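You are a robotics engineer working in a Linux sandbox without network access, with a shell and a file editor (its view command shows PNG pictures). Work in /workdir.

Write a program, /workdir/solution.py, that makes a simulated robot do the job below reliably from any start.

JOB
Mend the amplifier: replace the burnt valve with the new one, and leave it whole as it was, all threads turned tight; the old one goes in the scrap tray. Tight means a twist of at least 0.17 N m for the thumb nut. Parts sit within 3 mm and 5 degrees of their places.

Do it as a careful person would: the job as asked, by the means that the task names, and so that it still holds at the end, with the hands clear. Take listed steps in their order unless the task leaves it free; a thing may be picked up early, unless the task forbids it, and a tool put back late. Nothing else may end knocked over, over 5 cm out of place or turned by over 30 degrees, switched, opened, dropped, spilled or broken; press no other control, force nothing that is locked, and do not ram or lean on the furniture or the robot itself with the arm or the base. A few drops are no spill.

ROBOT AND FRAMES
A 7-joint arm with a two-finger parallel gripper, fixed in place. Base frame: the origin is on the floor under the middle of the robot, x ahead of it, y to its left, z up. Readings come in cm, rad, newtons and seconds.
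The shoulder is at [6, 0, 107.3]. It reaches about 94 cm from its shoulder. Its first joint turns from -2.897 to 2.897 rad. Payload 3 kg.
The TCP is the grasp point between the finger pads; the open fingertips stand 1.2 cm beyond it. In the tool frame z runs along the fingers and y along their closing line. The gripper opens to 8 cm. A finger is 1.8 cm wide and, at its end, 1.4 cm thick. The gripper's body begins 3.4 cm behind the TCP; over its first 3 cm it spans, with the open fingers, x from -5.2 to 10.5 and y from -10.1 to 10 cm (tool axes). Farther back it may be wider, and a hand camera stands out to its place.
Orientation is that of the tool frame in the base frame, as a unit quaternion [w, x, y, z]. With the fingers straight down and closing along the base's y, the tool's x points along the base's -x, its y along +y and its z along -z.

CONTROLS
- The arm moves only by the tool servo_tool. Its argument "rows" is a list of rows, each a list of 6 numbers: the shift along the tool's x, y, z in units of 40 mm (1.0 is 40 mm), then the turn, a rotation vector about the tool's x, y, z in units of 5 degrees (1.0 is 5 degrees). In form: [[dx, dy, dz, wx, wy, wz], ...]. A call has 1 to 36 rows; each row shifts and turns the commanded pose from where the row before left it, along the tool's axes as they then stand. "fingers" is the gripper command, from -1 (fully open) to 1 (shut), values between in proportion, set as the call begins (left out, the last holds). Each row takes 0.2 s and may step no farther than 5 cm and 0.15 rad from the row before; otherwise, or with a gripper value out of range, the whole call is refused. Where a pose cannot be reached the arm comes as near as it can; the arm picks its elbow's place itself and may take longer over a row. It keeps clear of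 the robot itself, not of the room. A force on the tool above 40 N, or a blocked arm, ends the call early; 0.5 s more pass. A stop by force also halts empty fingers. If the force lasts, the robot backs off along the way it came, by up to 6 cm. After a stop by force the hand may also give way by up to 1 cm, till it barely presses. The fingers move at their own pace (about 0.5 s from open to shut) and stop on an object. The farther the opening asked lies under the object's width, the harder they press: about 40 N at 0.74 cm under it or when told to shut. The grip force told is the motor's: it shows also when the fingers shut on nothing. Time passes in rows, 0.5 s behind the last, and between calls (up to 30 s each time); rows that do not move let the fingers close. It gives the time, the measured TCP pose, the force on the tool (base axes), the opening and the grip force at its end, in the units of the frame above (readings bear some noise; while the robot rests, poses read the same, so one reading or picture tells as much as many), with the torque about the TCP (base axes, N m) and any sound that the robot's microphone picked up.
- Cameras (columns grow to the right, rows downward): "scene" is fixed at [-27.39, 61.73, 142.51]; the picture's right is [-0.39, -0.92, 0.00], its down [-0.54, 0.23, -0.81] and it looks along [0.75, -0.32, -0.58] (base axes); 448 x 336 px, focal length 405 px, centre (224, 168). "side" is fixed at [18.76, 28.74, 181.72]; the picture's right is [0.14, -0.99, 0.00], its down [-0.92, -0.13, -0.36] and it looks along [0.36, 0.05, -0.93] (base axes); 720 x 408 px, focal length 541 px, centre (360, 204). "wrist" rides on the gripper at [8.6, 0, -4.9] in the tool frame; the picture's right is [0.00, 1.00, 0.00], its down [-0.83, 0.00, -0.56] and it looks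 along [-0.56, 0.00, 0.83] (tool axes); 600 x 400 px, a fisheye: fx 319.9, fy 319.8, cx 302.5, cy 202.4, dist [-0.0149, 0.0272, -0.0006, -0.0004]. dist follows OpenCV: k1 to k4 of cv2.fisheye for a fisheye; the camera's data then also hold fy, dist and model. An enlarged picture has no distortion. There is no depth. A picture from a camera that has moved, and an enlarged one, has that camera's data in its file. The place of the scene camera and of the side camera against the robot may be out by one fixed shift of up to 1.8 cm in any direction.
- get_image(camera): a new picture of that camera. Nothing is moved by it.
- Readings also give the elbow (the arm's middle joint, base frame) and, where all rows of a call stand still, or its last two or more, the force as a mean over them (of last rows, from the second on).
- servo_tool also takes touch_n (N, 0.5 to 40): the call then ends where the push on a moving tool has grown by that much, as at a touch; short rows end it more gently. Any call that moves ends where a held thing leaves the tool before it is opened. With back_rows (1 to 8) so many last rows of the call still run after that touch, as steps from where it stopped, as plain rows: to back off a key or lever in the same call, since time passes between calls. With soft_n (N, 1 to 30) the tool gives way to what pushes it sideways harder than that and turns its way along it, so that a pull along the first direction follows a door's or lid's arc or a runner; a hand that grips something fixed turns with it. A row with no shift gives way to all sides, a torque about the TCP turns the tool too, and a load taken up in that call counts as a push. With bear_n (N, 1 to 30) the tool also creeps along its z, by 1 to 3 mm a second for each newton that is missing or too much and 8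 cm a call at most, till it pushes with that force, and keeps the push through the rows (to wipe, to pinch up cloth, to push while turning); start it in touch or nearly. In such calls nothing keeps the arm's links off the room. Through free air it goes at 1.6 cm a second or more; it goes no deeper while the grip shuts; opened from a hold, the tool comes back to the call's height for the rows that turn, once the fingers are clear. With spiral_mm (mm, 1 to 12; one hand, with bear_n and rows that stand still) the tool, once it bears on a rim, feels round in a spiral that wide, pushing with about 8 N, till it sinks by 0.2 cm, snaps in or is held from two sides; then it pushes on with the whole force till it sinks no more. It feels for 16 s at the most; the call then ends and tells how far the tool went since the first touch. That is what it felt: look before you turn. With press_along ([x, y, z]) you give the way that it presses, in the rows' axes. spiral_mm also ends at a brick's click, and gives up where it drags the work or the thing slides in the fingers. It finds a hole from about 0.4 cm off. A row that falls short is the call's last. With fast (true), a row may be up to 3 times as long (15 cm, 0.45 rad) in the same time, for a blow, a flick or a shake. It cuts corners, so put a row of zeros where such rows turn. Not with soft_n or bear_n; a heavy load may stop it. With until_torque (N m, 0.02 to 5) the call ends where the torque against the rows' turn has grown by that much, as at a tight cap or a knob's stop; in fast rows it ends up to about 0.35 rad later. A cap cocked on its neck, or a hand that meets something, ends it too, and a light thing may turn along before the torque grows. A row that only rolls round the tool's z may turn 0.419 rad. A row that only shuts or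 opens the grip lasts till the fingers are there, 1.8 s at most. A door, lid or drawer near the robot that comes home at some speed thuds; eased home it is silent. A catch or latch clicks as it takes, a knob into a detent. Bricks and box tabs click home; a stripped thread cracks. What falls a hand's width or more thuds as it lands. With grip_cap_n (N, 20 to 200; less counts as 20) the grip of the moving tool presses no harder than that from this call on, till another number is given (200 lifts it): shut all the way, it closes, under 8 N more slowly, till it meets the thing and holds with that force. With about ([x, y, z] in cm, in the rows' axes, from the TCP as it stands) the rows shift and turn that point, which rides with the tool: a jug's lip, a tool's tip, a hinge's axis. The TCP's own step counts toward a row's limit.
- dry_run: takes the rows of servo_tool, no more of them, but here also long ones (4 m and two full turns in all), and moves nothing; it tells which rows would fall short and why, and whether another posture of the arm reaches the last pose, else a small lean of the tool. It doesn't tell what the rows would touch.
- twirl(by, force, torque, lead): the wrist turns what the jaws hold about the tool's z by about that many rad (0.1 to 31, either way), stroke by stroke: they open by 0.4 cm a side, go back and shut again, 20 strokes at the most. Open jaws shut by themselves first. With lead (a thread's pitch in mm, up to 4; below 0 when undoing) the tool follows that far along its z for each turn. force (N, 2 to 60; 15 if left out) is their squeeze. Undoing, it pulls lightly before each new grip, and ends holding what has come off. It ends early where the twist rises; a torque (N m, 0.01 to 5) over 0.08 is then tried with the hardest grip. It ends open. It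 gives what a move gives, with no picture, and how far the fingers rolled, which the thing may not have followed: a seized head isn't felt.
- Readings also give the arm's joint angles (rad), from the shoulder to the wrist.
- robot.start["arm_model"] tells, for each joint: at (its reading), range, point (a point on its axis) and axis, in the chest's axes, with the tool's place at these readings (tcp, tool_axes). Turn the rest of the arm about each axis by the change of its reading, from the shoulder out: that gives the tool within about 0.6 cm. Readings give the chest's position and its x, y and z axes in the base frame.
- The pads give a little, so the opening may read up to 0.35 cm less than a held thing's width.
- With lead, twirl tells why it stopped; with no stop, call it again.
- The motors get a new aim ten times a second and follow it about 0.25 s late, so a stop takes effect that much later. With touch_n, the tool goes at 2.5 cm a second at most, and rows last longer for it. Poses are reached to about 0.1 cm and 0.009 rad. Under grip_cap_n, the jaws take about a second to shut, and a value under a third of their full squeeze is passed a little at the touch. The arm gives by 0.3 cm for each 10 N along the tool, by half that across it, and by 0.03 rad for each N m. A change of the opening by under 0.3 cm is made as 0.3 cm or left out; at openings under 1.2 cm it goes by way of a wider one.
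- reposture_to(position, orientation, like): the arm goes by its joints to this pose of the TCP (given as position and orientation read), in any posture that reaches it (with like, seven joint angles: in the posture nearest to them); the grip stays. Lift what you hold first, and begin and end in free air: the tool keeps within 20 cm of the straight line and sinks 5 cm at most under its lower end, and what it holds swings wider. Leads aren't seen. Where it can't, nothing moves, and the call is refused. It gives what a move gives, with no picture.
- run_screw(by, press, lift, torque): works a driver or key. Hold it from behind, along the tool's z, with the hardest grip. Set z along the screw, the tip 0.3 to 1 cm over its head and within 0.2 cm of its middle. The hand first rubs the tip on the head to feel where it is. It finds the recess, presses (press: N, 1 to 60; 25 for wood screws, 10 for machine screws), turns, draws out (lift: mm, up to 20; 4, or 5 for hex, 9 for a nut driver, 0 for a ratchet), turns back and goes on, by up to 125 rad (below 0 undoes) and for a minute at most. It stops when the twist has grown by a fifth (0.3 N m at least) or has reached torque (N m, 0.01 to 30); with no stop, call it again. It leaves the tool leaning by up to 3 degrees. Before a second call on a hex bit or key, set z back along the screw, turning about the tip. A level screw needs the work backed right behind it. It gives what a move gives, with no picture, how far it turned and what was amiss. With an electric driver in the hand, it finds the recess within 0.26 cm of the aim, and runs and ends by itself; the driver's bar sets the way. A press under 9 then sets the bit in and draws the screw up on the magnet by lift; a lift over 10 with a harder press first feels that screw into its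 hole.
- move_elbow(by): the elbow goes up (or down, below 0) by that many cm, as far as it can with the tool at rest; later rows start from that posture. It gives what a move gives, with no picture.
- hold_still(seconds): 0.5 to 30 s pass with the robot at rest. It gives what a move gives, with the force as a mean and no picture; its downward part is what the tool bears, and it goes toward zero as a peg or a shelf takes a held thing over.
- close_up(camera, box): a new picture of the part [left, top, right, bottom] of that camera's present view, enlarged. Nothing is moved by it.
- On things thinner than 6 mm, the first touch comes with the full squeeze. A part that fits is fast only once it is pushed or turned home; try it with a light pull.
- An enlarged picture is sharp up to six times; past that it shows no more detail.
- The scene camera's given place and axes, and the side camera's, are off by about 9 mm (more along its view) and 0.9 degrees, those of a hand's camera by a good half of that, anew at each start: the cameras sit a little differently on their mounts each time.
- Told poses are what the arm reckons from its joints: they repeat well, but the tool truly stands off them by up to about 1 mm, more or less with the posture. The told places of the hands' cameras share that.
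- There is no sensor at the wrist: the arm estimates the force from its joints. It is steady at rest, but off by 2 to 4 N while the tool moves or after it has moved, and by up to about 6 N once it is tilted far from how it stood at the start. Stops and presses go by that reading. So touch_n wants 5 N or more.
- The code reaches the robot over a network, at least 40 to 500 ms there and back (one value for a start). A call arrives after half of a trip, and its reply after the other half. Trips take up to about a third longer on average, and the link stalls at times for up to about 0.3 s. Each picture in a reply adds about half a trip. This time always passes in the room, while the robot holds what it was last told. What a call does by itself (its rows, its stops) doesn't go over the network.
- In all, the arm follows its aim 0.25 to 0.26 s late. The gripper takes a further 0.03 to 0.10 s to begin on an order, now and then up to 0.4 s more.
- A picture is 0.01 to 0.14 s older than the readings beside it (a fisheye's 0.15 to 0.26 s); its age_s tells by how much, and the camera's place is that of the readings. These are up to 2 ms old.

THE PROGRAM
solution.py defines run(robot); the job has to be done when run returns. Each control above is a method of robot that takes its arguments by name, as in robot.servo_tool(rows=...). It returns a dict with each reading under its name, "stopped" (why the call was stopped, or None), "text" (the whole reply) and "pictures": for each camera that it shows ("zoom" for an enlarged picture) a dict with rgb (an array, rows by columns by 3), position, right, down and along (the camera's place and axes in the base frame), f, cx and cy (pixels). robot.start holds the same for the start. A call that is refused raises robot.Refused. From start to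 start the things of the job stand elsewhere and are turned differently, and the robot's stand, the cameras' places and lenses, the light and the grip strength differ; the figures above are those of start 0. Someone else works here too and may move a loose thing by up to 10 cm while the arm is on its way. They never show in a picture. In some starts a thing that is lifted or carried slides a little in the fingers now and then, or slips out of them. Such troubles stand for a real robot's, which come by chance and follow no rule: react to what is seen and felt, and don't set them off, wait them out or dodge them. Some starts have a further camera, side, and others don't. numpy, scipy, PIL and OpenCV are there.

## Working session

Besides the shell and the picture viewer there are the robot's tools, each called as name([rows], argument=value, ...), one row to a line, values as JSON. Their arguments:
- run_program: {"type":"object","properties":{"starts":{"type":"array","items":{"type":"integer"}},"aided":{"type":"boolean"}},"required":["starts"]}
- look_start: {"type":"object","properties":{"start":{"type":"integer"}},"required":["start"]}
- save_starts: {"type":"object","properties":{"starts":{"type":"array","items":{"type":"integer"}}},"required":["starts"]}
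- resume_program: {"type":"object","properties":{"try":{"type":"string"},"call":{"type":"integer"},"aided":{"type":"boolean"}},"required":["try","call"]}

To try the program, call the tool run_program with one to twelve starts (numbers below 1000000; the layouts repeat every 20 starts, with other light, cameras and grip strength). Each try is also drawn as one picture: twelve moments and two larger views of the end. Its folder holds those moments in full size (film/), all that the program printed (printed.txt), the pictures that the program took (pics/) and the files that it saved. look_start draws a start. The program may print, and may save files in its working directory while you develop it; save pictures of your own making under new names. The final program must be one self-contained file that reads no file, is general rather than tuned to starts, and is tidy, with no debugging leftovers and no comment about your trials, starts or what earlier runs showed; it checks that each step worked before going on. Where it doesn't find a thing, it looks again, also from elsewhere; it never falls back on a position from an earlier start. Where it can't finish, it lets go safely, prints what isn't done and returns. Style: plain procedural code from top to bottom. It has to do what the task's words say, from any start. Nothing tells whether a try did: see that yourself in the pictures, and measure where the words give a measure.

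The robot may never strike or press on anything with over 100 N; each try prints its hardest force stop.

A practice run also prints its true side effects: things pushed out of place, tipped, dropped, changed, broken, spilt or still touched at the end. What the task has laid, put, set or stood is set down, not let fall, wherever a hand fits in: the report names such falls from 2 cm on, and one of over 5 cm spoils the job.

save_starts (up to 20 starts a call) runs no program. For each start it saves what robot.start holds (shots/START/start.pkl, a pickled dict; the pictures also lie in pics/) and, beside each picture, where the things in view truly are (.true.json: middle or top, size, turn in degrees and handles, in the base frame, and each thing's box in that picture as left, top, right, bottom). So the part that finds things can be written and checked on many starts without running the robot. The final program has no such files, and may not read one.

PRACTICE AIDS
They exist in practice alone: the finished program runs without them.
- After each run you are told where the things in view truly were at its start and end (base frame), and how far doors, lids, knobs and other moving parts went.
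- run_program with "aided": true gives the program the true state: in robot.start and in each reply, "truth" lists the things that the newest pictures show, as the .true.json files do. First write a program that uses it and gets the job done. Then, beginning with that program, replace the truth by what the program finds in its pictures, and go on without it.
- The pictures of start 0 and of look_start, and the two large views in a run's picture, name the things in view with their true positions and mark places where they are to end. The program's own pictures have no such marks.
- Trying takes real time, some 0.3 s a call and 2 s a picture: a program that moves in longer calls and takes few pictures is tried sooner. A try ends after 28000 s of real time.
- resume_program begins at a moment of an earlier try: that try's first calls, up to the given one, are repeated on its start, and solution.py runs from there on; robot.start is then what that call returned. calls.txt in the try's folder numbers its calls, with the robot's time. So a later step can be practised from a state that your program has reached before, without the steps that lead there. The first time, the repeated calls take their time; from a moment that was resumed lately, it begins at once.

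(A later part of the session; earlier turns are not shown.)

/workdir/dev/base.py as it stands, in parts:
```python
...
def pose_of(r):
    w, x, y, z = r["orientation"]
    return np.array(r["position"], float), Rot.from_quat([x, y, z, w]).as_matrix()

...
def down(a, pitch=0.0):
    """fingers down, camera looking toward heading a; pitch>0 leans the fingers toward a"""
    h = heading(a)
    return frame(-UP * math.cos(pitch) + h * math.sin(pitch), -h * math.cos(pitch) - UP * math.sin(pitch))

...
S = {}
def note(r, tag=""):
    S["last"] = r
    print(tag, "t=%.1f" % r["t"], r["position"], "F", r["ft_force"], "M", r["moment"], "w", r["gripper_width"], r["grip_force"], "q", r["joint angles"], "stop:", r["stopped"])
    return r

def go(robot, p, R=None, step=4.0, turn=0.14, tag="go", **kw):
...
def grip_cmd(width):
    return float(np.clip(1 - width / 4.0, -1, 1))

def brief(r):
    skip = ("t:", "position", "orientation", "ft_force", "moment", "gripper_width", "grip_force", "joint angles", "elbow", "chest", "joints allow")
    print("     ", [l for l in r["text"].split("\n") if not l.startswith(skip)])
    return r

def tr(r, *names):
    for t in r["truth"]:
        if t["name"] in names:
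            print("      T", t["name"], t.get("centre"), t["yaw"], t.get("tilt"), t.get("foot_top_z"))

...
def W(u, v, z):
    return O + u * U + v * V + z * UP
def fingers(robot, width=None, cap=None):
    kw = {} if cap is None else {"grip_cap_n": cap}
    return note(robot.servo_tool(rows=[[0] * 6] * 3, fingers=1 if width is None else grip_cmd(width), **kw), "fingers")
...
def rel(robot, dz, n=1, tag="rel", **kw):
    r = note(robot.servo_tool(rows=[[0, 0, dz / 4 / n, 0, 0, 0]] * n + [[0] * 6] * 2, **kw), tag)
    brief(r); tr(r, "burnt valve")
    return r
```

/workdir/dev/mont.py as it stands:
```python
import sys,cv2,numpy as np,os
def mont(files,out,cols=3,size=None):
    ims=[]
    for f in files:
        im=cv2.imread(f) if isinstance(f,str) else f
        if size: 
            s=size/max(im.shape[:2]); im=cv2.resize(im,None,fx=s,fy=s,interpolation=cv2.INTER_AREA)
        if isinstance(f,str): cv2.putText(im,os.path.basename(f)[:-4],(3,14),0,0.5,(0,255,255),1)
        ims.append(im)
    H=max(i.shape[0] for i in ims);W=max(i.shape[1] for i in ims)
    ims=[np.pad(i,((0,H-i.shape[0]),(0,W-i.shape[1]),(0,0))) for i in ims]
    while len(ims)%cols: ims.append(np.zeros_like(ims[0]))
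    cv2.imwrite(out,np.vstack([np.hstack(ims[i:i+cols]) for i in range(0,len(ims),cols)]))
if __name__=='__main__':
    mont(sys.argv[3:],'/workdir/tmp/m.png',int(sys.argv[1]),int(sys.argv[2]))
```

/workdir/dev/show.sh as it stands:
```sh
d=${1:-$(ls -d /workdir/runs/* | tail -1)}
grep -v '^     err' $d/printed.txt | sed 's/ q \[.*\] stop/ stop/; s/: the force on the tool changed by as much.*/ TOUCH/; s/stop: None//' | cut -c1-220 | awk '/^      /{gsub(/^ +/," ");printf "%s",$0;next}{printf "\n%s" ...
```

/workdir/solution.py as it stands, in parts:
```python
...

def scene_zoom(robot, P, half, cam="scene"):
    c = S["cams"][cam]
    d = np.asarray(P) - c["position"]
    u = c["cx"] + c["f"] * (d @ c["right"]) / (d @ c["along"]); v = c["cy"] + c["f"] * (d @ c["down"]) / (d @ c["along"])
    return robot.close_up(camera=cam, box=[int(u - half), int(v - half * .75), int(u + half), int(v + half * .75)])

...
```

```bash
cd /workdir; d=$(ls -d runs/* | tail -1); grep -v '^   ' $d/printed.txt | tail -n +8 | sed 's/ F \[.*\] w / w /' | cut -c1-150; grep ' T ' $d/printed.txt; ls $d/pics/*.png | wc -l;  python3 dev/mont.py 4 480 $(ls $d/pics/*.png | tail -12)
```

```text
go t=462.0 [64.53, 22.82, 100.02] w 2.81 39.7 q [0.106, 0.318, 0.29, 1.85, -0.105, 0.984, -0.333] stop: None
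go t=465.4 [68.84, 18.67, 100.02] w 2.81 40.2 q [-0.115, 0.426, 0.466, 1.723, -0.22, 1.042, -1.939] stop: None
go t=468.9 [68.8, 18.5, 99.99] w 2.81 39.8 q [-0.347, 0.501, 0.744, 1.71, -0.375, 1.084, -3.409] stop: None
go t=471.7 [69.54, 19.29, 90.1] w 2.81 39.8 q [-0.578, 0.871, 0.705, 2.119, -0.789, -0.476, -3.341] stop: None
go t=473.4 [69.55, 19.4, 80.89] w 2.81 40.2 q [-0.473, 1.082, 0.592, 2.005, -0.763, -0.567, -3.461] stop: None
go t=477.4 [69.53, 19.25, 78.52] w 2.81 40.3 q [-0.485, 1.159, 0.606, 1.976, -0.738, -0.576, -3.543] stop: stopped in row 11: the force on the tool ch
fingers t=480.0 [69.45, 19.29, 78.54] w 4.52 0.1 q [-0.476, 1.147, 0.6, 1.983, -0.724, -0.574, -3.547] stop: None
go t=481.8 [69.47, 19.22, 93.52] w 4.52 0.1 q [-0.632, 0.796, 0.768, 2.149, -0.803, -0.428, -3.285] stop: None
go t=485.2 [61.68, 19.93, 102.0] w 4.52 0.1 q [-0.792, 0.483, 1.262, 1.955, -0.522, 1.084, -3.238] stop: None
go t=488.7 [47.64, 34.22, 101.92] w 4.52 0.1 q [-0.522, 0.093, 1.229, 2.168, -0.117, 0.948, -1.583] stop: None
go t=491.3 [26.47, 55.48, 102.13] w 4.52 0.0 q [0.182, 0.379, 1.127, 1.958, -0.394, 1.049, -0.867] stop: None
go t=494.3 [23.67, 61.52, 90.59] w 5.51 0.0 q [0.742, 0.578, 0.759, 1.981, -1.503, 1.051, -0.965] stop: None
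go t=497.2 [23.79, 61.5, 78.5] w 5.51 0.0 q [0.846, 0.838, 0.639, 1.888, -1.703, 1.073, -0.791] stop: None
go t=500.6 [23.75, 61.55, 75.61] w 5.51 0.0 q [0.867, 0.899, 0.609, 1.857, -1.745, 1.056, -0.761] stop: None
fingers t=502.5 [23.74, 61.55, 75.61] w 2.73 40.4 q [0.866, 0.899, 0.611, 1.857, -1.745, 1.056, -0.761] stop: None
go t=504.8 [23.72, 61.51, 87.51] w 2.73 40.2 q [0.763, 0.646, 0.737, 1.965, -1.559, 1.066, -0.922] stop: None
go t=508.6 [27.77, 53.96, 95.07] w 2.73 39.6 q [0.171, 0.494, 1.086, 2.051, -0.553, 0.923, -0.798] stop: None
go t=512.7 [32.86, 54.62, 89.99] w 2.73 39.2 q [0.394, 0.442, 0.695, 2.175, -2.051, 0.421, 2.063] stop: None
go t=514.1 [32.74, 54.69, 85.01] w 2.73 39.7 q [0.237, 0.672, 0.874, 2.169, -2.21, 0.616, 2.068] stop: None
      T burnt valve [71.2, 20.9, 77.3] -134.0 61 [73.7, 80.9]
      T burnt valve [71.3, 20.9, 77.3] -134.0 61 [73.7, 80.9]
      T burnt valve [70.8, 20.5, 75.9] -38.0 92 [73.9, 78.0]
      T valve [50.7, 42.3, 83.2] -45.0 0 [78.6, 87.7]
      T valve [25.8, 62.1, 75.6] 113.0 93 [73.3, 77.8]
      T valve [50.7, 42.3, 83.2] -45.0 0 [78.6, 87.7]
      T valve [25.8, 62.1, 87.5] 114.0 93 [85.3, 89.8]
      T valve [50.7, 42.3, 83.2] -45.0 0 [78.6, 87.7]
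      T valve [32.8, 54.7, 82.9] -116.0 3 [78.3, 87.5]
      T valve holder [32.8, 54.7, 75.1] -45.0 0 [74.0, 76.2]
13
```

View /workdir/tmp/m.png

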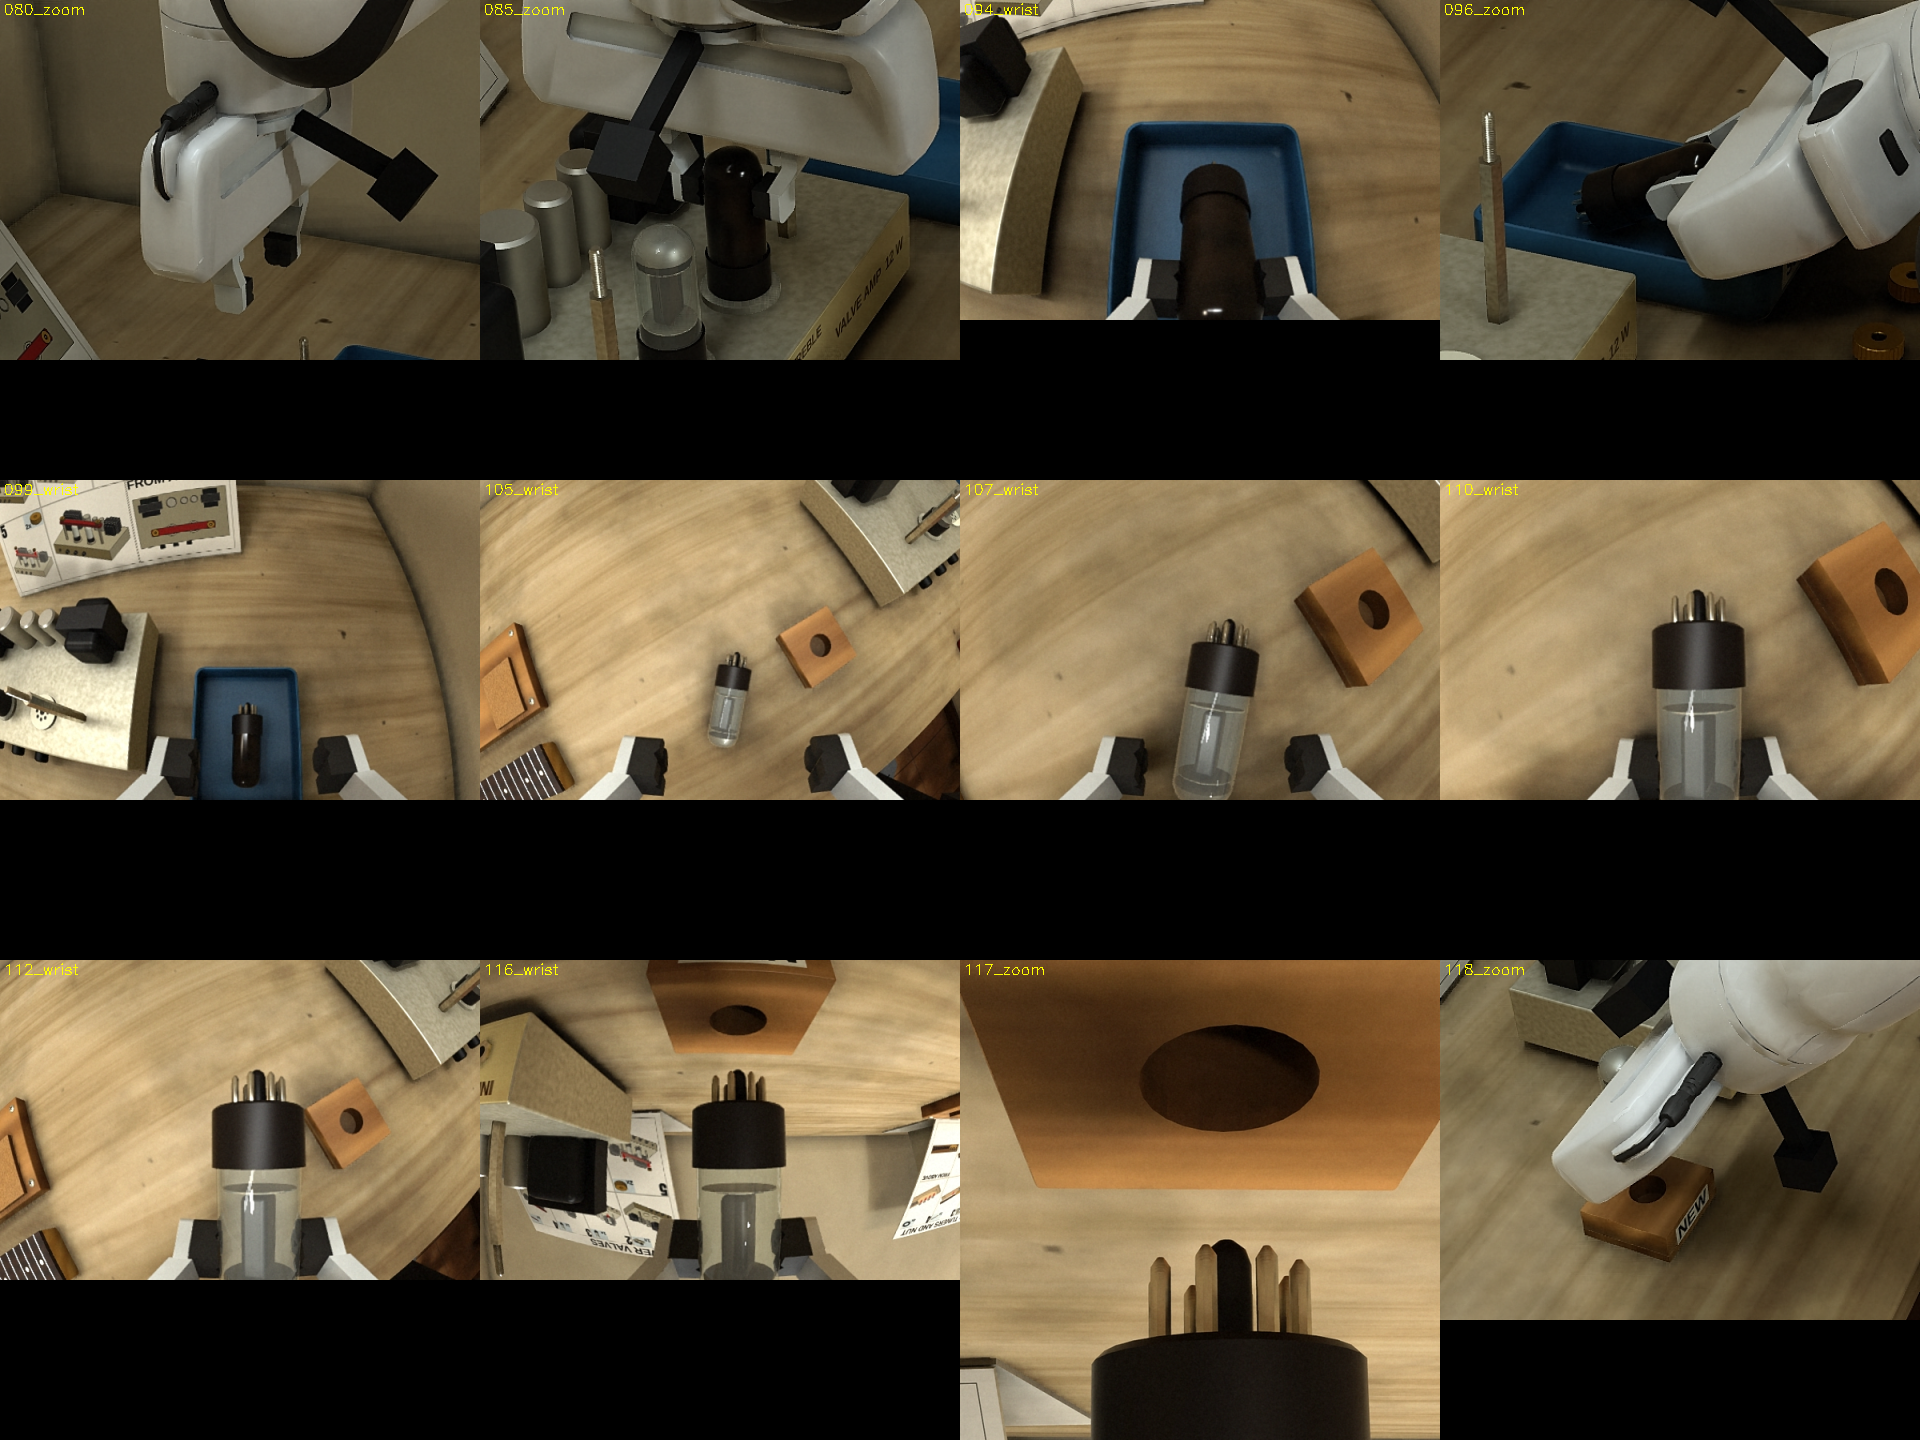

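```bash
cd /workdir; tail -4 runs/012_start0/calls.txt; python3 - <<'EOF'
s=open('/workdir/solution.py').read()
i=s.index('def scene_zoom'); j=s.index('def run')
open('/workdir/dev/base.py','a').write('\n'+s[i:j])
EOF
cat dev/base.py > solution.py; cat >> solution.py <<'EOF'

def run(robot):
    S["last"] = robot.start
    S["cams"] = {"scene": robot.get_image(camera="scene")["pictures"]["scene"]}
    B = A - math.pi / 2
    Rr = down(A, math.radians(45))
    r = go(robot, W(-25, -4, 83.2), Rr, step=0.5)
    robot.close_up(camera="wrist", box=[220, 40, 400, 220])
    r = go(robot, W(-25, -4, 80.5), Rr, step=0.2, touch_n=6)
    z = robot.close_up(camera="wrist", box=[220, 40, 400, 220])
    tr(z, "valve", "valve holder")
    fingers(robot, 5)
    p, R = pose_of(S["last"])
    go(robot, p - 5 * R[:, 2], Rr, step=1)
    z = robot.get_image(camera="wrist")
    tr(z, "valve", "valve holder")
    go(robot, W(-25, -6, 98), Rr)
    go(robot, W(-25, -4, 98), down(A))
    go(robot, W(-25, -4, 87), down(A))
    z = robot.get_image(camera="wrist")
    go(robot, W(-25, -4, 82), down(A), step=1)
    fingers(robot, None, 40)
    z = robot.get_image(camera="wrist")
    tr(z, "valve", "valve holder")
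    go(robot, W(-25, -4, 85), down(A), step=0.5)
    go(robot, W(-25, -4, 101), down(A))
    go(robot, W(3.6, 0, 101), down(B))
    go(robot, W(3.6, 0, 88.5), down(B))
    z = robot.get_image(camera="wrist")
    tr(z, "valve")
    r = go(robot, W(3.6, 0, 85.2), down(B), step=0.2, touch_n=6)
    for k in range(8):
        if r["position"][2] < 86.3:
            break
        r = brief(note(robot.servo_tool(rows=[[0, 0, 0, 0, 0, 0.15]] * 12, bear_n=5, until_torque=0.15), "search"))
        tr(r, "valve")
        if r["stopped"]:
            break
    r = brief(note(robot.servo_tool(rows=[[0] * 6] * 10, bear_n=28), "push"))
    tr(r, "valve")
    r = rel(robot, -1.0, 3)
    fingers(robot, 5)
    go(robot, W(3.6, 0, 98), down(B))
    z = robot.get_image(camera="wrist")
    tr(z, "valve")
EOF
```

```text
93 514.1 s servo_tool
94 514.7 s get_image
95 515.5 s close_up
96 516.3 s close_up
```

resume_program(try="runs/012_start0", call=93, aided=true)

```text
start 0: the program ran to its end; ended at 571 s after 29 calls; force stops 0; side effects: none; picture: runs/013_start0/film.png
truly, at the start (base frame, cm): retainer bar middle [53.3, 39.8, 88.4], turned -45.0 degrees; valve middle [50.7, 42.3, 83.2], turned -45.0 degrees; valve middle [25.7, 62.0, 75.5], turned 104.0 degrees; thumb nut middle [46.7, 46.3, 89.5], turned -45.0 degrees; thumb nut middle [59.8, 33.3, 89.5], turned -45.0 degrees; burnt valve middle [55.8, 37.3, 83.2], turned -45.0 degrees; scrap tray top [70.9, 20.7, 74.4], turned -45.0 degrees
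truly, at the end (base frame, cm): retainer bar middle [45.8, 23.8, 74.5], turned -45.0 degrees; valve middle [50.7, 42.3, 83.2], turned -45.0 degrees; valve middle [55.8, 37.3, 83.2], turned 134.0 degrees; thumb nut middle [56.9, 15.0, 74.6], turned 121.0 degrees; thumb nut middle [61.0, 10.9, 74.6], turned 131.0 degrees; burnt valve middle [70.8, 20.5, 75.9], turned -38.0 degrees; scrap tray top [70.9, 20.7, 74.4], turned -45.0 degrees; valve amplifier middle [55.6, 42.1, 82.1], turned -45.0 degrees; scrap tray middle [70.9, 20.7, 75.5], turned -45.0 degrees; amplifier leaflet middle [78.9, 60.9, 87.3], turned -36.0 degrees; valve holder middle [32.7, 54.6, 75.1], turned -45.0 degrees

     err [-0.1   0.06 -0.09] 0.0021
      T valve [50.7, 42.3, 83.2] -45.0 0 [78.6, 87.7]
      T valve [55.7, 37.4, 85.8] 154.0 0 [81.2, 90.3]
go t=551.6 [55.82, 37.14, 86.87] F [0.2, -0.9, 2.2] M [-0.02, -0.08, 0.05] w 2.7 40.1 q [-0.337, 0.935, 1.127, 1.871, -1.002, 1.042, 2.014] stop: stopped in row 11: the force on the tool changed by as much as was asked; the commanded pose now lies on the row's line, as far along as the tool got
     err [ 0.02 -0.11  1.67] 0.0021
search t=554.9 [55.8, 37.13, 86.85] F [1.1, -1.3, 2.9] M [-0.02, -0.17, -0.02] w 2.7 39.7 q [-0.246, 0.803, 0.988, 1.892, -0.843, 0.932, 2.094] stop: None
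      []
      T valve [50.7, 42.3, 83.2] -45.0 0 [78.6, 87.7]
      T valve [55.8, 37.3, 84.2] 145.0 0 [79.7, 88.8]
search t=558.3 [55.79, 37.16, 86.61] F [3.2, -0.3, 0.9] M [0.02, -0.03, -0.05] w 2.7 39.8 q [-0.016, 0.63, 0.702, 1.916, -0.555, 0.801, 2.094] stop: None
      []
      T valve [50.7, 42.3, 83.2] -45.0 0 [78.6, 87.7]
      T valve [55.8, 37.3, 84.0] 136.0 0 [79.4, 88.5]
search t=560.5 [55.77, 37.17, 85.95] F [2.1, -0.8, 1.1] M [0.18, 0.15, -0.01] w 2.67 39.5 q [0.098, 0.593, 0.572, 1.927, -0.449, 0.752, 2.08] stop: stopped in row 6: the torque grew by the amount asked; the commanded pose is now the measured one
      ['stopped in row 6: the torque grew by the amount asked; the commanded pose is now the measured one']
      T valve [50.7, 42.3, 83.2] -45.0 0 [78.6, 87.7]
      T valve [55.8, 37.3, 83.3] 134.0 1 [78.8, 87.9]
push t=563.7 [55.83, 37.14, 85.78] F [-4.9, -7.6, 28.3] M [0.1, 0.22, -0.13] w 2.67 39.4 q [0.103, 0.599, 0.565, 1.925, -0.45, 0.747, 2.084] stop: None
      ['mean force: [-3.35, -6.42, 24.28]', 'heard: snap']
      T valve [50.7, 42.3, 83.2] -45.0 0 [78.6, 87.7]
      T valve [55.8, 37.3, 83.2] 134.0 0 [78.6, 87.7]
rel t=565.7 [55.82, 37.14, 85.77] F [1.3, -1.1, 7.6] M [0.01, 0.07, -0.13] w 2.67 39.8 q [0.211, 0.56, 0.449, 1.936, -0.347, 0.721, 2.019] stop: None
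      ['mean force: [1.15, -0.95, 7.63]']
      T burnt valve [70.8, 20.5, 75.9] -38.0 92 [73.9, 78.0]
fingers t=568.0 [55.83, 37.13, 85.77] F [1.6, 0.7, 0.7] M [-0.02, 0.1, -0.06] w 4.99 0.1 q [0.211, 0.56, 0.449, 1.937, -0.346, 0.719, 2.019] stop: None
go t=569.7 [55.77, 37.35, 97.73] F [2.2, 0.3, -0.7] M [-0.07, 0.23, -0.05] w 4.99 0.0 q [0.113, 0.377, 0.579, 1.883, -0.248, 0.958, 1.581] stop: None
     err [-0.03  0.1  -0.27] 0.0112
      T valve [50.7, 42.3, 83.2] -45.0 0 [78.6, 87.7]
      T valve [55.8, 37.3, 83.2] 134.0 0 [78.6, 87.7]
```

```bash
cd /workdir; sh dev/show.sh | sed 's/T valve \[50.7, 42.3, 83.2\] -45.0 0 \[78.6, 87.7\]//g'; d=$(ls -d runs/* | tail -1); tail -1 $d/calls.txt; python3 dev/mont.py 4 400 $(ls $d/pics/*.png | tail -7)
```

```text
go t=516.8 [32.8, 54.6, 83.16] F [2.4, 0.6, 0.8] M [-0.27, 0.23, 0.22] w 2.73 39.7 
go t=520.8 [32.62, 54.67, 81.45] F [3.2, 1.0, 0.7] M [-0.1, 0.34, 0.19] w 2.73 39.7 stop: stopped in row 11 TOUCH  T valve [32.7, 54.7, 79.4] -116.0 3 [74.8, 84.0] T valve holder [32.7, 54.6, 75.1] -45.0 0 [74.0, 76.2]
fingers t=523.5 [32.65, 54.67, 81.45] F [3.7, 1.0, -0.2] M [-0.12, 0.32, 0.19] w 5.02 0.1 
go t=525.5 [30.23, 52.11, 85.0] F [2.9, 1.0, -1.4] M [-0.04, 0.21, 0.13] w 5.02 0.1  T valve [32.7, 54.6, 79.3] -116.0 0 [74.8, 83.8] T valve holder [32.7, 54.6, 75.1] -45.0 0 [74.0, 76.2]
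go t=528.1 [31.25, 53.2, 98.01] F [0.7, 0.6, -0.8] M [-0.12, 0.05, -0.02] w 5.02 0.1 
go t=530.5 [32.77, 54.67, 97.96] F [-0.5, -0.9, 0.7] M [0.11, 0.01, 0.14] w 5.02 0.0 
go t=532.2 [32.71, 54.77, 87.02] F [1.1, -0.9, 0.1] M [0.06, 0.01, 0.2] w 5.02 0.0 
go t=535.2 [32.84, 54.59, 81.95] F [0.1, -0.9, 0.9] M [0.01, -0.01, 0.09] w 5.02 0.1 
fingers t=537.1 [32.81, 54.59, 81.96] F [-0.2, -1.0, 1.1] M [0.02, -0.03, 0.09] w 2.7 40.0  T valve [32.7, 54.5, 79.3] -116.0 0 [74.8, 83.9] T valve holder [32.7, 54.6, 75.1] -45.0 0 [74.0, 76.2]
go t=540.3 [32.81, 54.6, 85.02] F [1.7, -0.6, -2.3] M [-0.02, 0.12, 0.06] w 2.7 39.7 
go t=542.2 [32.7, 54.58, 101.05] F [0.3, 0.0, -1.0] M [0.01, 0.03, -0.03] w 2.7 39.8 
go t=545.6 [55.92, 37.35, 101.02] F [-0.2, -0.6, -0.6] M [0.04, -0.04, 0.02] w 2.7 39.6 
go t=547.7 [55.7, 37.31, 88.41] F [0.1, -0.1, 0.2] M [0.01, 0.03, 0.09] w 2.7 39.9  T valve [55.7, 37.4, 85.8] 154.0 0 [81.2, 90.3]
go t=551.6 [55.82, 37.14, 86.87] F [0.2, -0.9, 2.2] M [-0.02, -0.08, 0.05] w 2.7 40.1 stop: stopped in row 11 TOUCH
search t=554.9 [55.8, 37.13, 86.85] F [1.1, -1.3, 2.9] M [-0.02, -0.17, -0.02] w 2.7 39.7 []  T valve [55.8, 37.3, 84.2] 145.0 0 [79.7, 88.8]
search t=558.3 [55.79, 37.16, 86.61] F [3.2, -0.3, 0.9] M [0.02, -0.03, -0.05] w 2.7 39.8 []  T valve [55.8, 37.3, 84.0] 136.0 0 [79.4, 88.5]
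search t=560.5 [55.77, 37.17, 85.95] F [2.1, -0.8, 1.1] M [0.18, 0.15, -0.01] w 2.67 39.5 stop: stopped in row 6: the torque grew by the amount asked; the commanded pose is now the measured one ['stopped in row 6: the torque grew by the amount asked; the commanded pose is now the measured one']  T valve [55.8, 37.3, 83.3] 134.0 1 [78.8, 87.9]
push t=563.7 [55.83, 37.14, 85.78] F [-4.9, -7.6, 28.3] M [0.1, 0.22, -0.13] w 2.67 39.4 ['mean force: [-3.35, -6.42, 24.28]', 'heard: snap']  T valve [55.8, 37.3, 83.2] 134.0 0 [78.6, 87.7]
rel t=565.7 [55.82, 37.14, 85.77] F [1.3, -1.1, 7.6] M [0.01, 0.07, -0.13] w 2.67 39.8 ['mean force: [1.15, -0.95, 7.63]'] T burnt valve [70.8, 20.5, 75.9] -38.0 92 [73.9, 78.0]
fingers t=568.0 [55.83, 37.13, 85.77] F [1.6, 0.7, 0.7] M [-0.02, 0.1, -0.06] w 4.99 0.1 
go t=569.7 [55.77, 37.35, 97.73] F [2.2, 0.3, -0.7] M [-0.07, 0.23, -0.05] w 4.99 0.0  T valve [55.8, 37.3, 83.2] 134.0 0 [78.6, 87.7]122 570.2 s get_image
```

View /workdir/tmp/m.png

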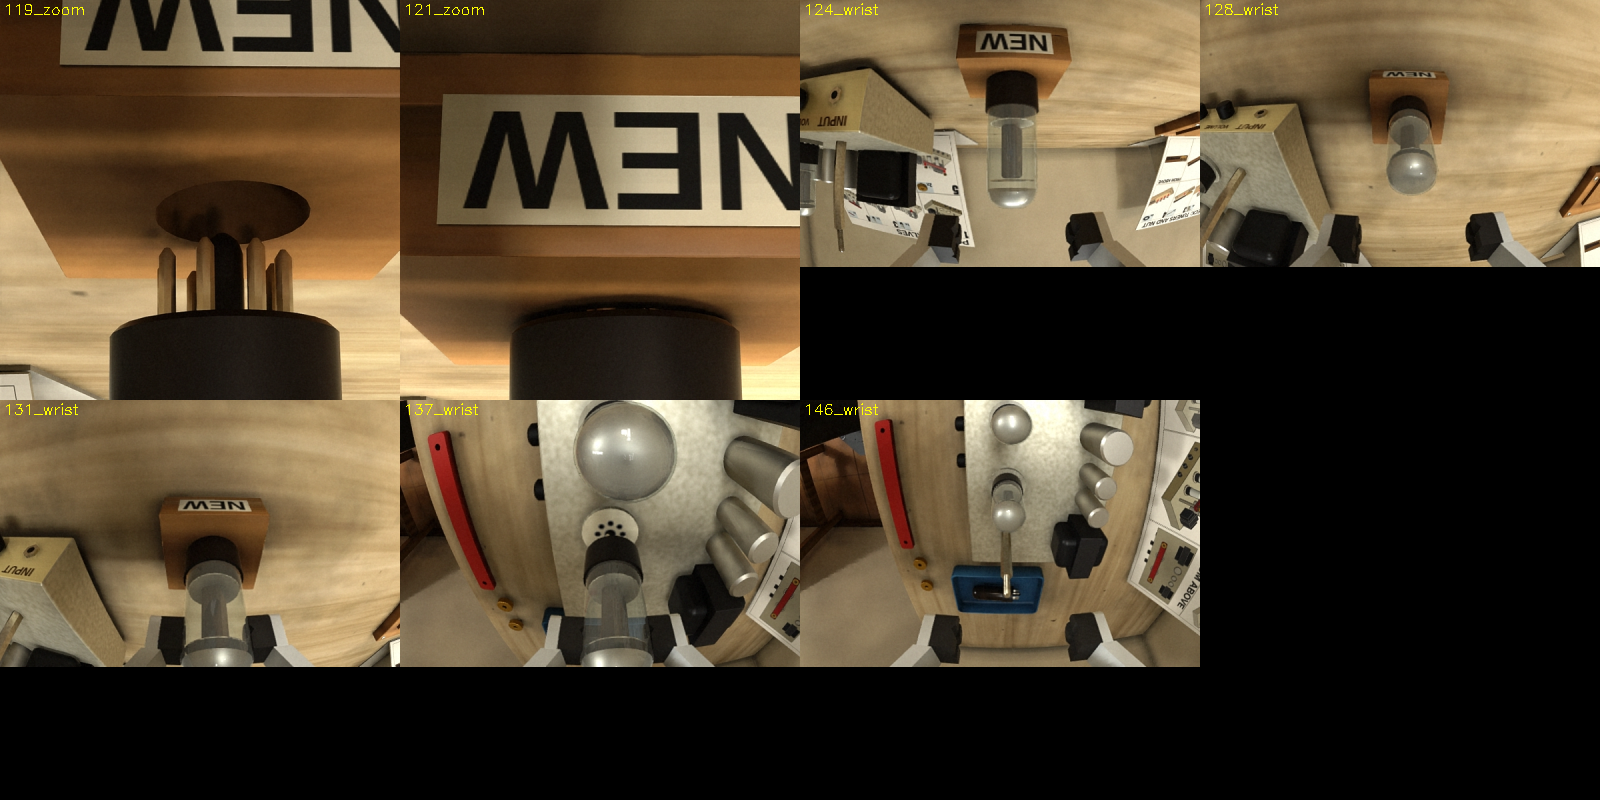

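```bash
cd /workdir
cat dev/base.py > solution.py; cat >> solution.py <<'EOF'

def fine(robot, p, R, n=3):
    go(robot, p, R)
    for i in range(n):
        q, Q = pose_of(S["last"])
        if np.linalg.norm(q - p) < 0.04 and np.linalg.norm(Rot.from_matrix(R.T @ Q).as_rotvec()) < 0.003:
            break
        go(robot, p, R, tag="fine")

def run(robot):
    S["last"] = robot.start
    S["cams"] = {"scene": robot.get_image(camera="scene")["pictures"]["scene"]}
    B = A + math.pi / 2
    go(robot, W(6, -16.5, 98), down(A), fingers=grip_cmd(4))
    go(robot, W(6, -16.5, 90), down(B))
    z = robot.get_image(camera="wrist")
    go(robot, W(6, -16.5, 77), down(B))
    fine(robot, [45.85, 23.83, 75.35], down(B))
    fingers(robot, None, 40)
    go(robot, W(6, -16.5, 96), down(B))
    go(robot, W(0, 0, 96), down(B))
    for du, dv, da in ((0, 0, 0), (0.15, 0, 0), (0.25, 0, 0), (0, 0.2, 0), (0, 0, 1.0), (0, 0, 0)):
        print("=====", du, dv, da)
        Rr = down(B + math.radians(da))
        fine(robot, W(du, dv, 92.2), Rr)
        z = robot.get_image(camera="wrist")
        tr(z, "retainer bar")
        r = go(robot, W(du, dv, 88.5), Rr, step=0.2, touch_n=6, tag="LOWER")
        tr(r, "retainer bar")
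    fingers(robot, 4)
    go(robot, W(0, 0, 98), down(B))
    go(robot, W(20, -15, 98), down(A))
    go(robot, W(20, -15, 77), down(A))
    fine(robot, [56.85, 15.0, 75.5], down(A))
    fingers(robot, None, 30)
    go(robot, W(20, -15, 95), down(A))
    go(robot, W(9.2, 0, 95), down(A))
    fine(robot, W(9.2, 0, 92.3), down(A))
    z = robot.close_up(camera="wrist", box=[240, 260, 380, 400])
    tr(z, "thumb nut")
    r = go(robot, W(9.2, 0, 90.0), down(A), step=0.2, touch_n=6, tag="LOWER")
    z = robot.close_up(camera="wrist", box=[240, 260, 380, 400])
    tr(z, "thumb nut")
    for i in range(5):
        r = brief(note(robot.twirl(by=31, force=20, lead=1.0, torque=0.25), "twirl"))
        z = robot.close_up(camera="wrist", box=[240, 260, 380, 400])
        tr(z, "thumb nut")
        if r["stopped"]:
            break
EOF
```

```text
(no output)
```

resume_program(try="runs/013_start0", call=121, aided=true)

```text
start 0: the program ran to its end; ended at 995 s after 76 calls; force stops 0; side effects: none; picture: runs/014_start0/film.png
truly, at the start (base frame, cm): retainer bar middle [53.3, 39.8, 88.4], turned -45.0 degrees; valve middle [50.7, 42.3, 83.2], turned -45.0 degrees; valve middle [25.7, 62.0, 75.5], turned 104.0 degrees; thumb nut middle [46.7, 46.3, 89.5], turned -45.0 degrees; thumb nut middle [59.8, 33.3, 89.5], turned -45.0 degrees; burnt valve middle [55.8, 37.3, 83.2], turned -45.0 degrees; scrap tray top [70.9, 20.7, 74.4], turned -45.0 degrees
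truly, at the end (base frame, cm): retainer bar middle [53.2, 39.8, 88.4], turned -45.0 degrees; valve middle [50.7, 42.3, 83.2], turned -45.0 degrees; valve middle [55.8, 37.2, 83.2], turned 134.0 degrees; thumb nut middle [59.7, 33.3, 89.5], turned 91.0 degrees; thumb nut middle [61.0, 10.9, 74.6], turned 131.0 degrees; burnt valve middle [70.8, 20.5, 75.9], turned -38.0 degrees; scrap tray top [70.9, 20.7, 74.4], turned -45.0 degrees; valve amplifier middle [55.6, 42.1, 82.1], turned -45.0 degrees; scrap tray middle [70.9, 20.7, 75.5], turned -45.0 degrees; amplifier leaflet middle [78.9, 60.9, 87.3], turned -36.0 degrees; valve holder middle [32.7, 54.6, 75.1], turned -45.0 degrees
fine t=668.9 [59.73, 33.32, 92.27] F [0.8, 0.4, 1.5] M [-0.04, 0.04, -0.02] w 2.38 28.2 q [0.117, 0.471, 0.476, 1.88, -0.283, 0.857, -0.049] stop: None
     err [-0.03  0.03 -0.03] 0.0021
      T thumb nut [59.8, 33.3, 91.4] 120.0 1 [90.8, 92.1]
      T thumb nut [61.0, 10.9, 74.6] 131.0 0 [74.0, 75.3]
LOWER t=672.8 [59.76, 33.31, 91.01] F [1.6, 0.9, 1.8] M [-0.06, 0.16, -0.01] w 2.35 28.8 q [0.124, 0.492, 0.468, 1.883, -0.293, 0.834, -0.042] stop: stopped in row 10: the force on the tool changed by as much as was asked; the commanded pose now lies on the row's line, as far along as the tool got
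     err [0.   0.02 1.01] 0.0021
      T thumb nut [59.8, 33.3, 90.1] 120.0 0 [89.5, 90.8]
      T thumb nut [61.0, 10.9, 74.6] 131.0 0 [74.0, 75.3]
twirl t=734.7 [59.75, 33.26, 90.81] F [0.0, -0.7, 0.6] M [0.06, 0.01, 0.0] w 3.77 0.1 q [0.579, 0.45, -0.026, 1.885, 0.01, 0.817, 1.696] stop: None
      ['mean force: [-0.09, -0.68, 0.52]', 'fingers rolled: 17.628', 'strokes: 7']
      T thumb nut [59.8, 33.3, 89.9] -170.0 0 [89.2, 90.5]
      T thumb nut [61.0, 10.9, 74.6] 131.0 0 [74.0, 75.3]
twirl t=795.8 [59.75, 33.35, 90.55] F [0.3, -0.7, -0.6] M [0.04, -0.03, 0.04] w 3.77 0.0 q [0.915, 0.489, -0.391, 1.878, 0.255, 0.833, 2.072] stop: None
      ['mean force: [0.11, -0.42, -0.54]', 'fingers rolled: 16.232', 'strokes: 6']
      T thumb nut [59.8, 33.3, 89.6] -21.0 0 [89.0, 90.3]
      T thumb nut [61.0, 10.9, 74.6] 131.0 0 [74.0, 75.3]
twirl t=860.5 [59.75, 33.26, 90.53] F [-0.2, -0.6, 0.2] M [0.01, -0.04, 0.01] w 3.77 0.2 q [0.3, 0.469, 0.274, 1.885, -0.168, 0.817, -0.714] stop: None
      ['mean force: [-0.41, -0.57, 0.18]', 'fingers rolled: 10.542', 'strokes: 7']
      T thumb nut [59.8, 33.3, 89.5] 95.0 0 [88.9, 90.2]
      T thumb nut [61.0, 10.9, 74.6] 131.0 0 [74.0, 75.3]
twirl t=924.0 [59.73, 33.31, 90.58] F [0.7, -1.2, -0.4] M [0.13, 0.08, 0.02] w 3.77 0.1 q [1.101, 0.541, -0.602, 1.868, 0.403, 0.871, 2.072] stop: None
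      ['mean force: [0.73, -1.11, -0.67]', 'fingers rolled: 15.708', 'strokes: 6']
      T thumb nut [59.7, 33.3, 89.5] 92.0 0 [88.9, 90.2]
      T thumb nut [61.0, 10.9, 74.6] 131.0 0 [74.0, 75.3]
twirl t=993.8 [59.71, 33.33, 90.64] F [0.2, -0.5, -0.3] M [0.04, 0.07, 0.08] w 3.77 0.2 q [1.22, 0.593, -0.744, 1.857, 0.525, 0.908, 2.077] stop: None
      ['mean force: [0.06, -0.93, -0.2]', 'fingers rolled: 15.708', 'strokes: 6']
      T thumb nut [59.7, 33.3, 89.5] 91.0 0 [88.9, 90.2]
      T thumb nut [61.0, 10.9, 74.6] 131.0 0 [74.0, 75.3]
```

```bash
cd /workdir; sh dev/show.sh | sed 's/ M \[[^]]*\]//' ; d=$(ls -d runs/* | tail -1); tail -1 $d/calls.txt; python3 dev/mont.py 4 400 $(ls $d/pics/*.png | sed -n '2,3p') $(ls $d/pics/*.png | tail -6)
```

```text
go t=574.1 [45.82, 23.93, 98.02] F [0.2, 1.2, -0.6] w 3.97 0.0 
go t=577.6 [45.85, 23.91, 89.93] F [-0.2, 0.4, 0.5] w 3.97 0.0 
go t=580.1 [45.75, 23.81, 77.02] F [0.7, 0.1, 0.5] w 3.97 0.1 
go t=581.4 [45.87, 23.83, 75.35] F [0.0, -0.3, 0.6] w 3.97 0.1 
fine t=582.6 [45.93, 23.84, 75.32] F [0.1, -0.4, -0.3] w 3.97 0.1 
fine t=584.1 [45.8, 23.85, 75.38] F [0.4, -1.0, -0.3] w 3.97 0.0 
fine t=585.3 [45.93, 23.84, 75.31] F [0.3, 0.1, -0.4] w 3.97 0.0 
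fingers t=587.2 [45.91, 23.82, 75.33] F [0.1, -0.5, -0.1] w 2.32 40.4 
go t=589.4 [45.72, 23.93, 96.02] F [0.2, -0.4, -2.0] w 2.32 39.7 
go t=591.5 [53.31, 39.74, 96.0] F [0.4, 0.1, -1.4] w 2.32 39.5 
===== 0 0 0
go t=592.7 [53.18, 39.89, 92.25] F [1.2, -0.9, -0.4] w 2.32 40.3 
fine t=593.9 [53.3, 39.78, 92.21] F [0.5, -1.3, -0.7] w 2.32 40.1 
fine t=595.2 [53.3, 39.78, 92.21] F [0.5, -1.3, -0.7] w 2.32 39.5 
fine t=596.5 [53.22, 39.82, 92.18] F [1.0, -1.1, -0.1] w 2.32 40.0 T retainer bar [53.3, 39.8, 91.3] -45.0 0 [90.8, 91.9]
LOWER t=601.8 [53.22, 39.8, 89.24] F [0.9, -1.6, 1.3] w 2.32 39.8 stop: stopped in row 18 TOUCH T retainer bar [53.2, 39.8, 88.4] -45.0 0 [87.9, 88.9]
===== 0.15 0 0
go t=603.1 [53.37, 39.65, 92.09] F [0.1, 0.6, 0.6] w 2.32 39.6 
fine t=604.3 [53.36, 39.69, 92.27] F [-0.2, 1.3, 0.2] w 2.32 39.8 
fine t=605.6 [53.28, 39.69, 92.28] F [0.5, 0.5, 0.0] w 2.32 40.0 
fine t=606.8 [53.42, 39.76, 92.15] F [1.0, -0.2, 0.7] w 2.32 40.3 T retainer bar [53.4, 39.8, 91.3] -45.0 0 [90.8, 91.8]
LOWER t=609.8 [53.35, 39.79, 91.47] F [1.0, -0.6, 0.7] w 2.32 39.8 stop: stopped in row 6 TOUCH T retainer bar [53.4, 39.8, 90.6] -45.0 0 [90.1, 91.2]
===== 0.25 0 0
go t=611.1 [53.46, 39.56, 92.18] F [1.1, -0.3, -0.5] w 2.32 40.6 
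fine t=612.2 [53.41, 39.67, 92.28] F [1.4, -0.7, -0.9] w 2.32 40.4 
fine t=613.4 [53.45, 39.62, 92.15] F [1.2, -0.6, -0.2] w 2.32 39.5 
fine t=614.6 [53.44, 39.64, 92.23] F [1.2, -0.9, -0.8] w 2.32 39.7 T retainer bar [53.4, 39.6, 91.4] -45.0 0 [90.8, 92.0]
LOWER t=617.6 [53.48, 39.66, 91.65] F [1.5, -2.0, 2.0] w 2.32 39.7 stop: stopped in row 6 TOUCH T retainer bar [53.5, 39.7, 90.8] -45.0 0 [90.3, 91.3]
===== 0 0.2 0
go t=618.9 [53.3, 39.92, 92.14] F [0.8, -0.3, -0.8] w 2.32 40.0 
fine t=620.1 [53.42, 39.87, 92.22] F [0.7, -0.2, -0.9] w 2.32 40.1 
fine t=621.3 [53.38, 40.0, 92.17] F [0.6, 0.5, -0.7] w 2.32 40.0 
fine t=622.5 [53.36, 39.93, 92.23] F [0.7, 0.9, -0.1] w 2.32 40.2 T retainer bar [53.4, 39.9, 91.4] -45.0 1 [90.9, 92.0]
LOWER t=625.3 [53.38, 39.87, 91.54] F [0.5, -0.2, 1.8] w 2.32 40.0 stop: stopped in row 6 TOUCH T retainer bar [53.4, 39.9, 90.7] -45.0 1 [90.2, 91.2]
===== 0 0 1.0
go t=626.5 [53.31, 39.83, 92.2] F [1.0, 0.3, -1.2] w 2.32 40.3 
fine t=627.7 [53.26, 39.79, 92.2] F [0.4, 0.8, -1.0] w 2.32 40.2 
fine t=628.9 [53.18, 39.86, 92.19] F [1.1, 0.6, -0.8] w 2.32 39.8 
fine t=630.1 [53.26, 39.78, 92.27] F [0.8, 0.8, -0.7] w 2.32 40.2 T retainer bar [53.3, 39.8, 91.4] -44.0 0 [90.9, 92.0]
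LOWER t=633.6 [53.28, 39.81, 91.13] F [1.2, 0.7, -1.6] w 2.32 40.3 stop: stopped in row 8 TOUCH T retainer bar [53.3, 39.8, 90.3] -44.0 3 [89.3, 91.3]
===== 0 0 0
go t=634.8 [53.2, 39.75, 92.2] F [1.1, 0.2, -2.2] w 2.32 39.5 
fine t=636.0 [53.28, 39.75, 92.23] F [0.7, 0.1, -1.4] w 2.32 40.4 
fine t=637.2 [53.32, 39.85, 92.19] F [-0.2, -0.4, -0.8] w 2.32 40.3 
fine t=638.4 [53.2, 39.8, 92.2] F [0.5, -0.6, -0.9] w 2.32 40.1 T retainer bar [53.2, 39.8, 91.4] -46.0 2 [90.5, 92.3]
LOWER t=643.5 [53.22, 39.82, 89.57] F [1.0, -0.1, 0.1] w 2.32 40.2 stop: stopped in row 16 TOUCH T retainer bar [53.2, 39.8, 88.8] -45.0 2 [87.9, 89.6]
fingers t=645.4 [53.23, 39.81, 89.58] F [1.0, -0.2, 0.7] w 4.03 0.0 
go t=647.0 [53.22, 39.75, 97.97] F [0.4, 0.9, -1.1] w 4.03 0.1 
go t=650.4 [56.83, 15.11, 98.08] F [1.4, -0.1, 0.7] w 4.03 0.2 
go t=652.6 [56.74, 15.06, 76.98] F [0.1, -0.1, 0.0] w 4.03 0.1 
go t=653.8 [56.9, 14.94, 75.54] F [-0.3, -1.3, 0.8] w 4.03 0.0 
fine t=655.0 [56.79, 15.01, 75.47] F [0.3, -0.6, 0.7] w 4.03 0.2 
fine t=656.2 [56.83, 15.02, 75.5] F [0.1, -1.0, 0.4] w 4.03 0.0 
fine t=657.5 [56.94, 14.96, 75.52] F [-0.3, -0.8, 0.3] w 4.03 0.0 
fingers t=659.7 [56.94, 14.98, 75.51] F [-0.2, -0.7, 0.5] w 2.38 28.3 
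go t=661.7 [56.69, 15.06, 95.06] F [1.2, -0.6, -1.7] w 2.38 27.7 
go t=663.7 [59.77, 33.32, 94.93] F [1.1, -0.1, -1.3] w 2.38 28.6 
go t=665.1 [59.73, 33.22, 92.27] F [1.0, 0.0, 0.2] w 2.38 28.6 
fine t=666.3 [59.71, 33.3, 92.28] F [0.5, -0.1, 0.1] w 2.38 28.2 
fine t=667.6 [59.87, 33.25, 92.37] F [-0.1, 0.5, 0.3] w 2.38 28.0 
fine t=668.9 [59.73, 33.32, 92.27] F [0.8, 0.4, 1.5] w 2.38 28.2 T thumb nut [59.8, 33.3, 91.4] 120.0 1 [90.8, 92.1] T thumb nut [61.0, 10.9, 74.6] 131.0 0 [74.0, 75.3]
LOWER t=672.8 [59.76, 33.31, 91.01] F [1.6, 0.9, 1.8] w 2.35 28.8 stop: stopped in row 10 TOUCH T thumb nut [59.8, 33.3, 90.1] 120.0 0 [89.5, 90.8] T thumb nut [61.0, 10.9, 74.6] 131.0 0 [74.0, 75.3]
twirl t=734.7 [59.75, 33.26, 90.81] F [0.0, -0.7, 0.6] w 3.77 0.1 ['mean force: [-0.09, -0.68, 0.52]', 'fingers rolled: 17.628', 'strokes: 7'] T thumb nut [59.8, 33.3, 89.9] -170.0 0 [89.2, 90.5] T thumb nut [61.0, 10.9, 74.6] 131.0 0 [74.0, 75.3]
twirl t=795.8 [59.75, 33.35, 90.55] F [0.3, -0.7, -0.6] w 3.77 0.0 ['mean force: [0.11, -0.42, -0.54]', 'fingers rolled: 16.232', 'strokes: 6'] T thumb nut [59.8, 33.3, 89.6] -21.0 0 [89.0, 90.3] T thumb nut [61.0, 10.9, 74.6] 131.0 0 [74.0, 75.3]
twirl t=860.5 [59.75, 33.26, 90.53] F [-0.2, -0.6, 0.2] w 3.77 0.2 ['mean force: [-0.41, -0.57, 0.18]', 'fingers rolled: 10.542', 'strokes: 7'] T thumb nut [59.8, 33.3, 89.5] 95.0 0 [88.9, 90.2] T thumb nut [61.0, 10.9, 74.6] 131.0 0 [74.0, 75.3]
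twirl t=924.0 [59.73, 33.31, 90.58] F [0.7, -1.2, -0.4] w 3.77 0.1 ['mean force: [0.73, -1.11, -0.67]', 'fingers rolled: 15.708', 'strokes: 6'] T thumb nut [59.7, 33.3, 89.5] 92.0 0 [88.9, 90.2] T thumb nut [61.0, 10.9, 74.6] 131.0 0 [74.0, 75.3]
twirl t=993.8 [59.71, 33.33, 90.64] F [0.2, -0.5, -0.3] w 3.77 0.2 ['mean force: [0.06, -0.93, -0.2]', 'fingers rolled: 15.708', 'strokes: 6'] T thumb nut [59.7, 33.3, 89.5] 91.0 0 [88.9, 90.2] T thumb nut [61.0, 10.9, 74.6] 131.0 0 [74.0, 75.3]197 994.3 s close_up
```

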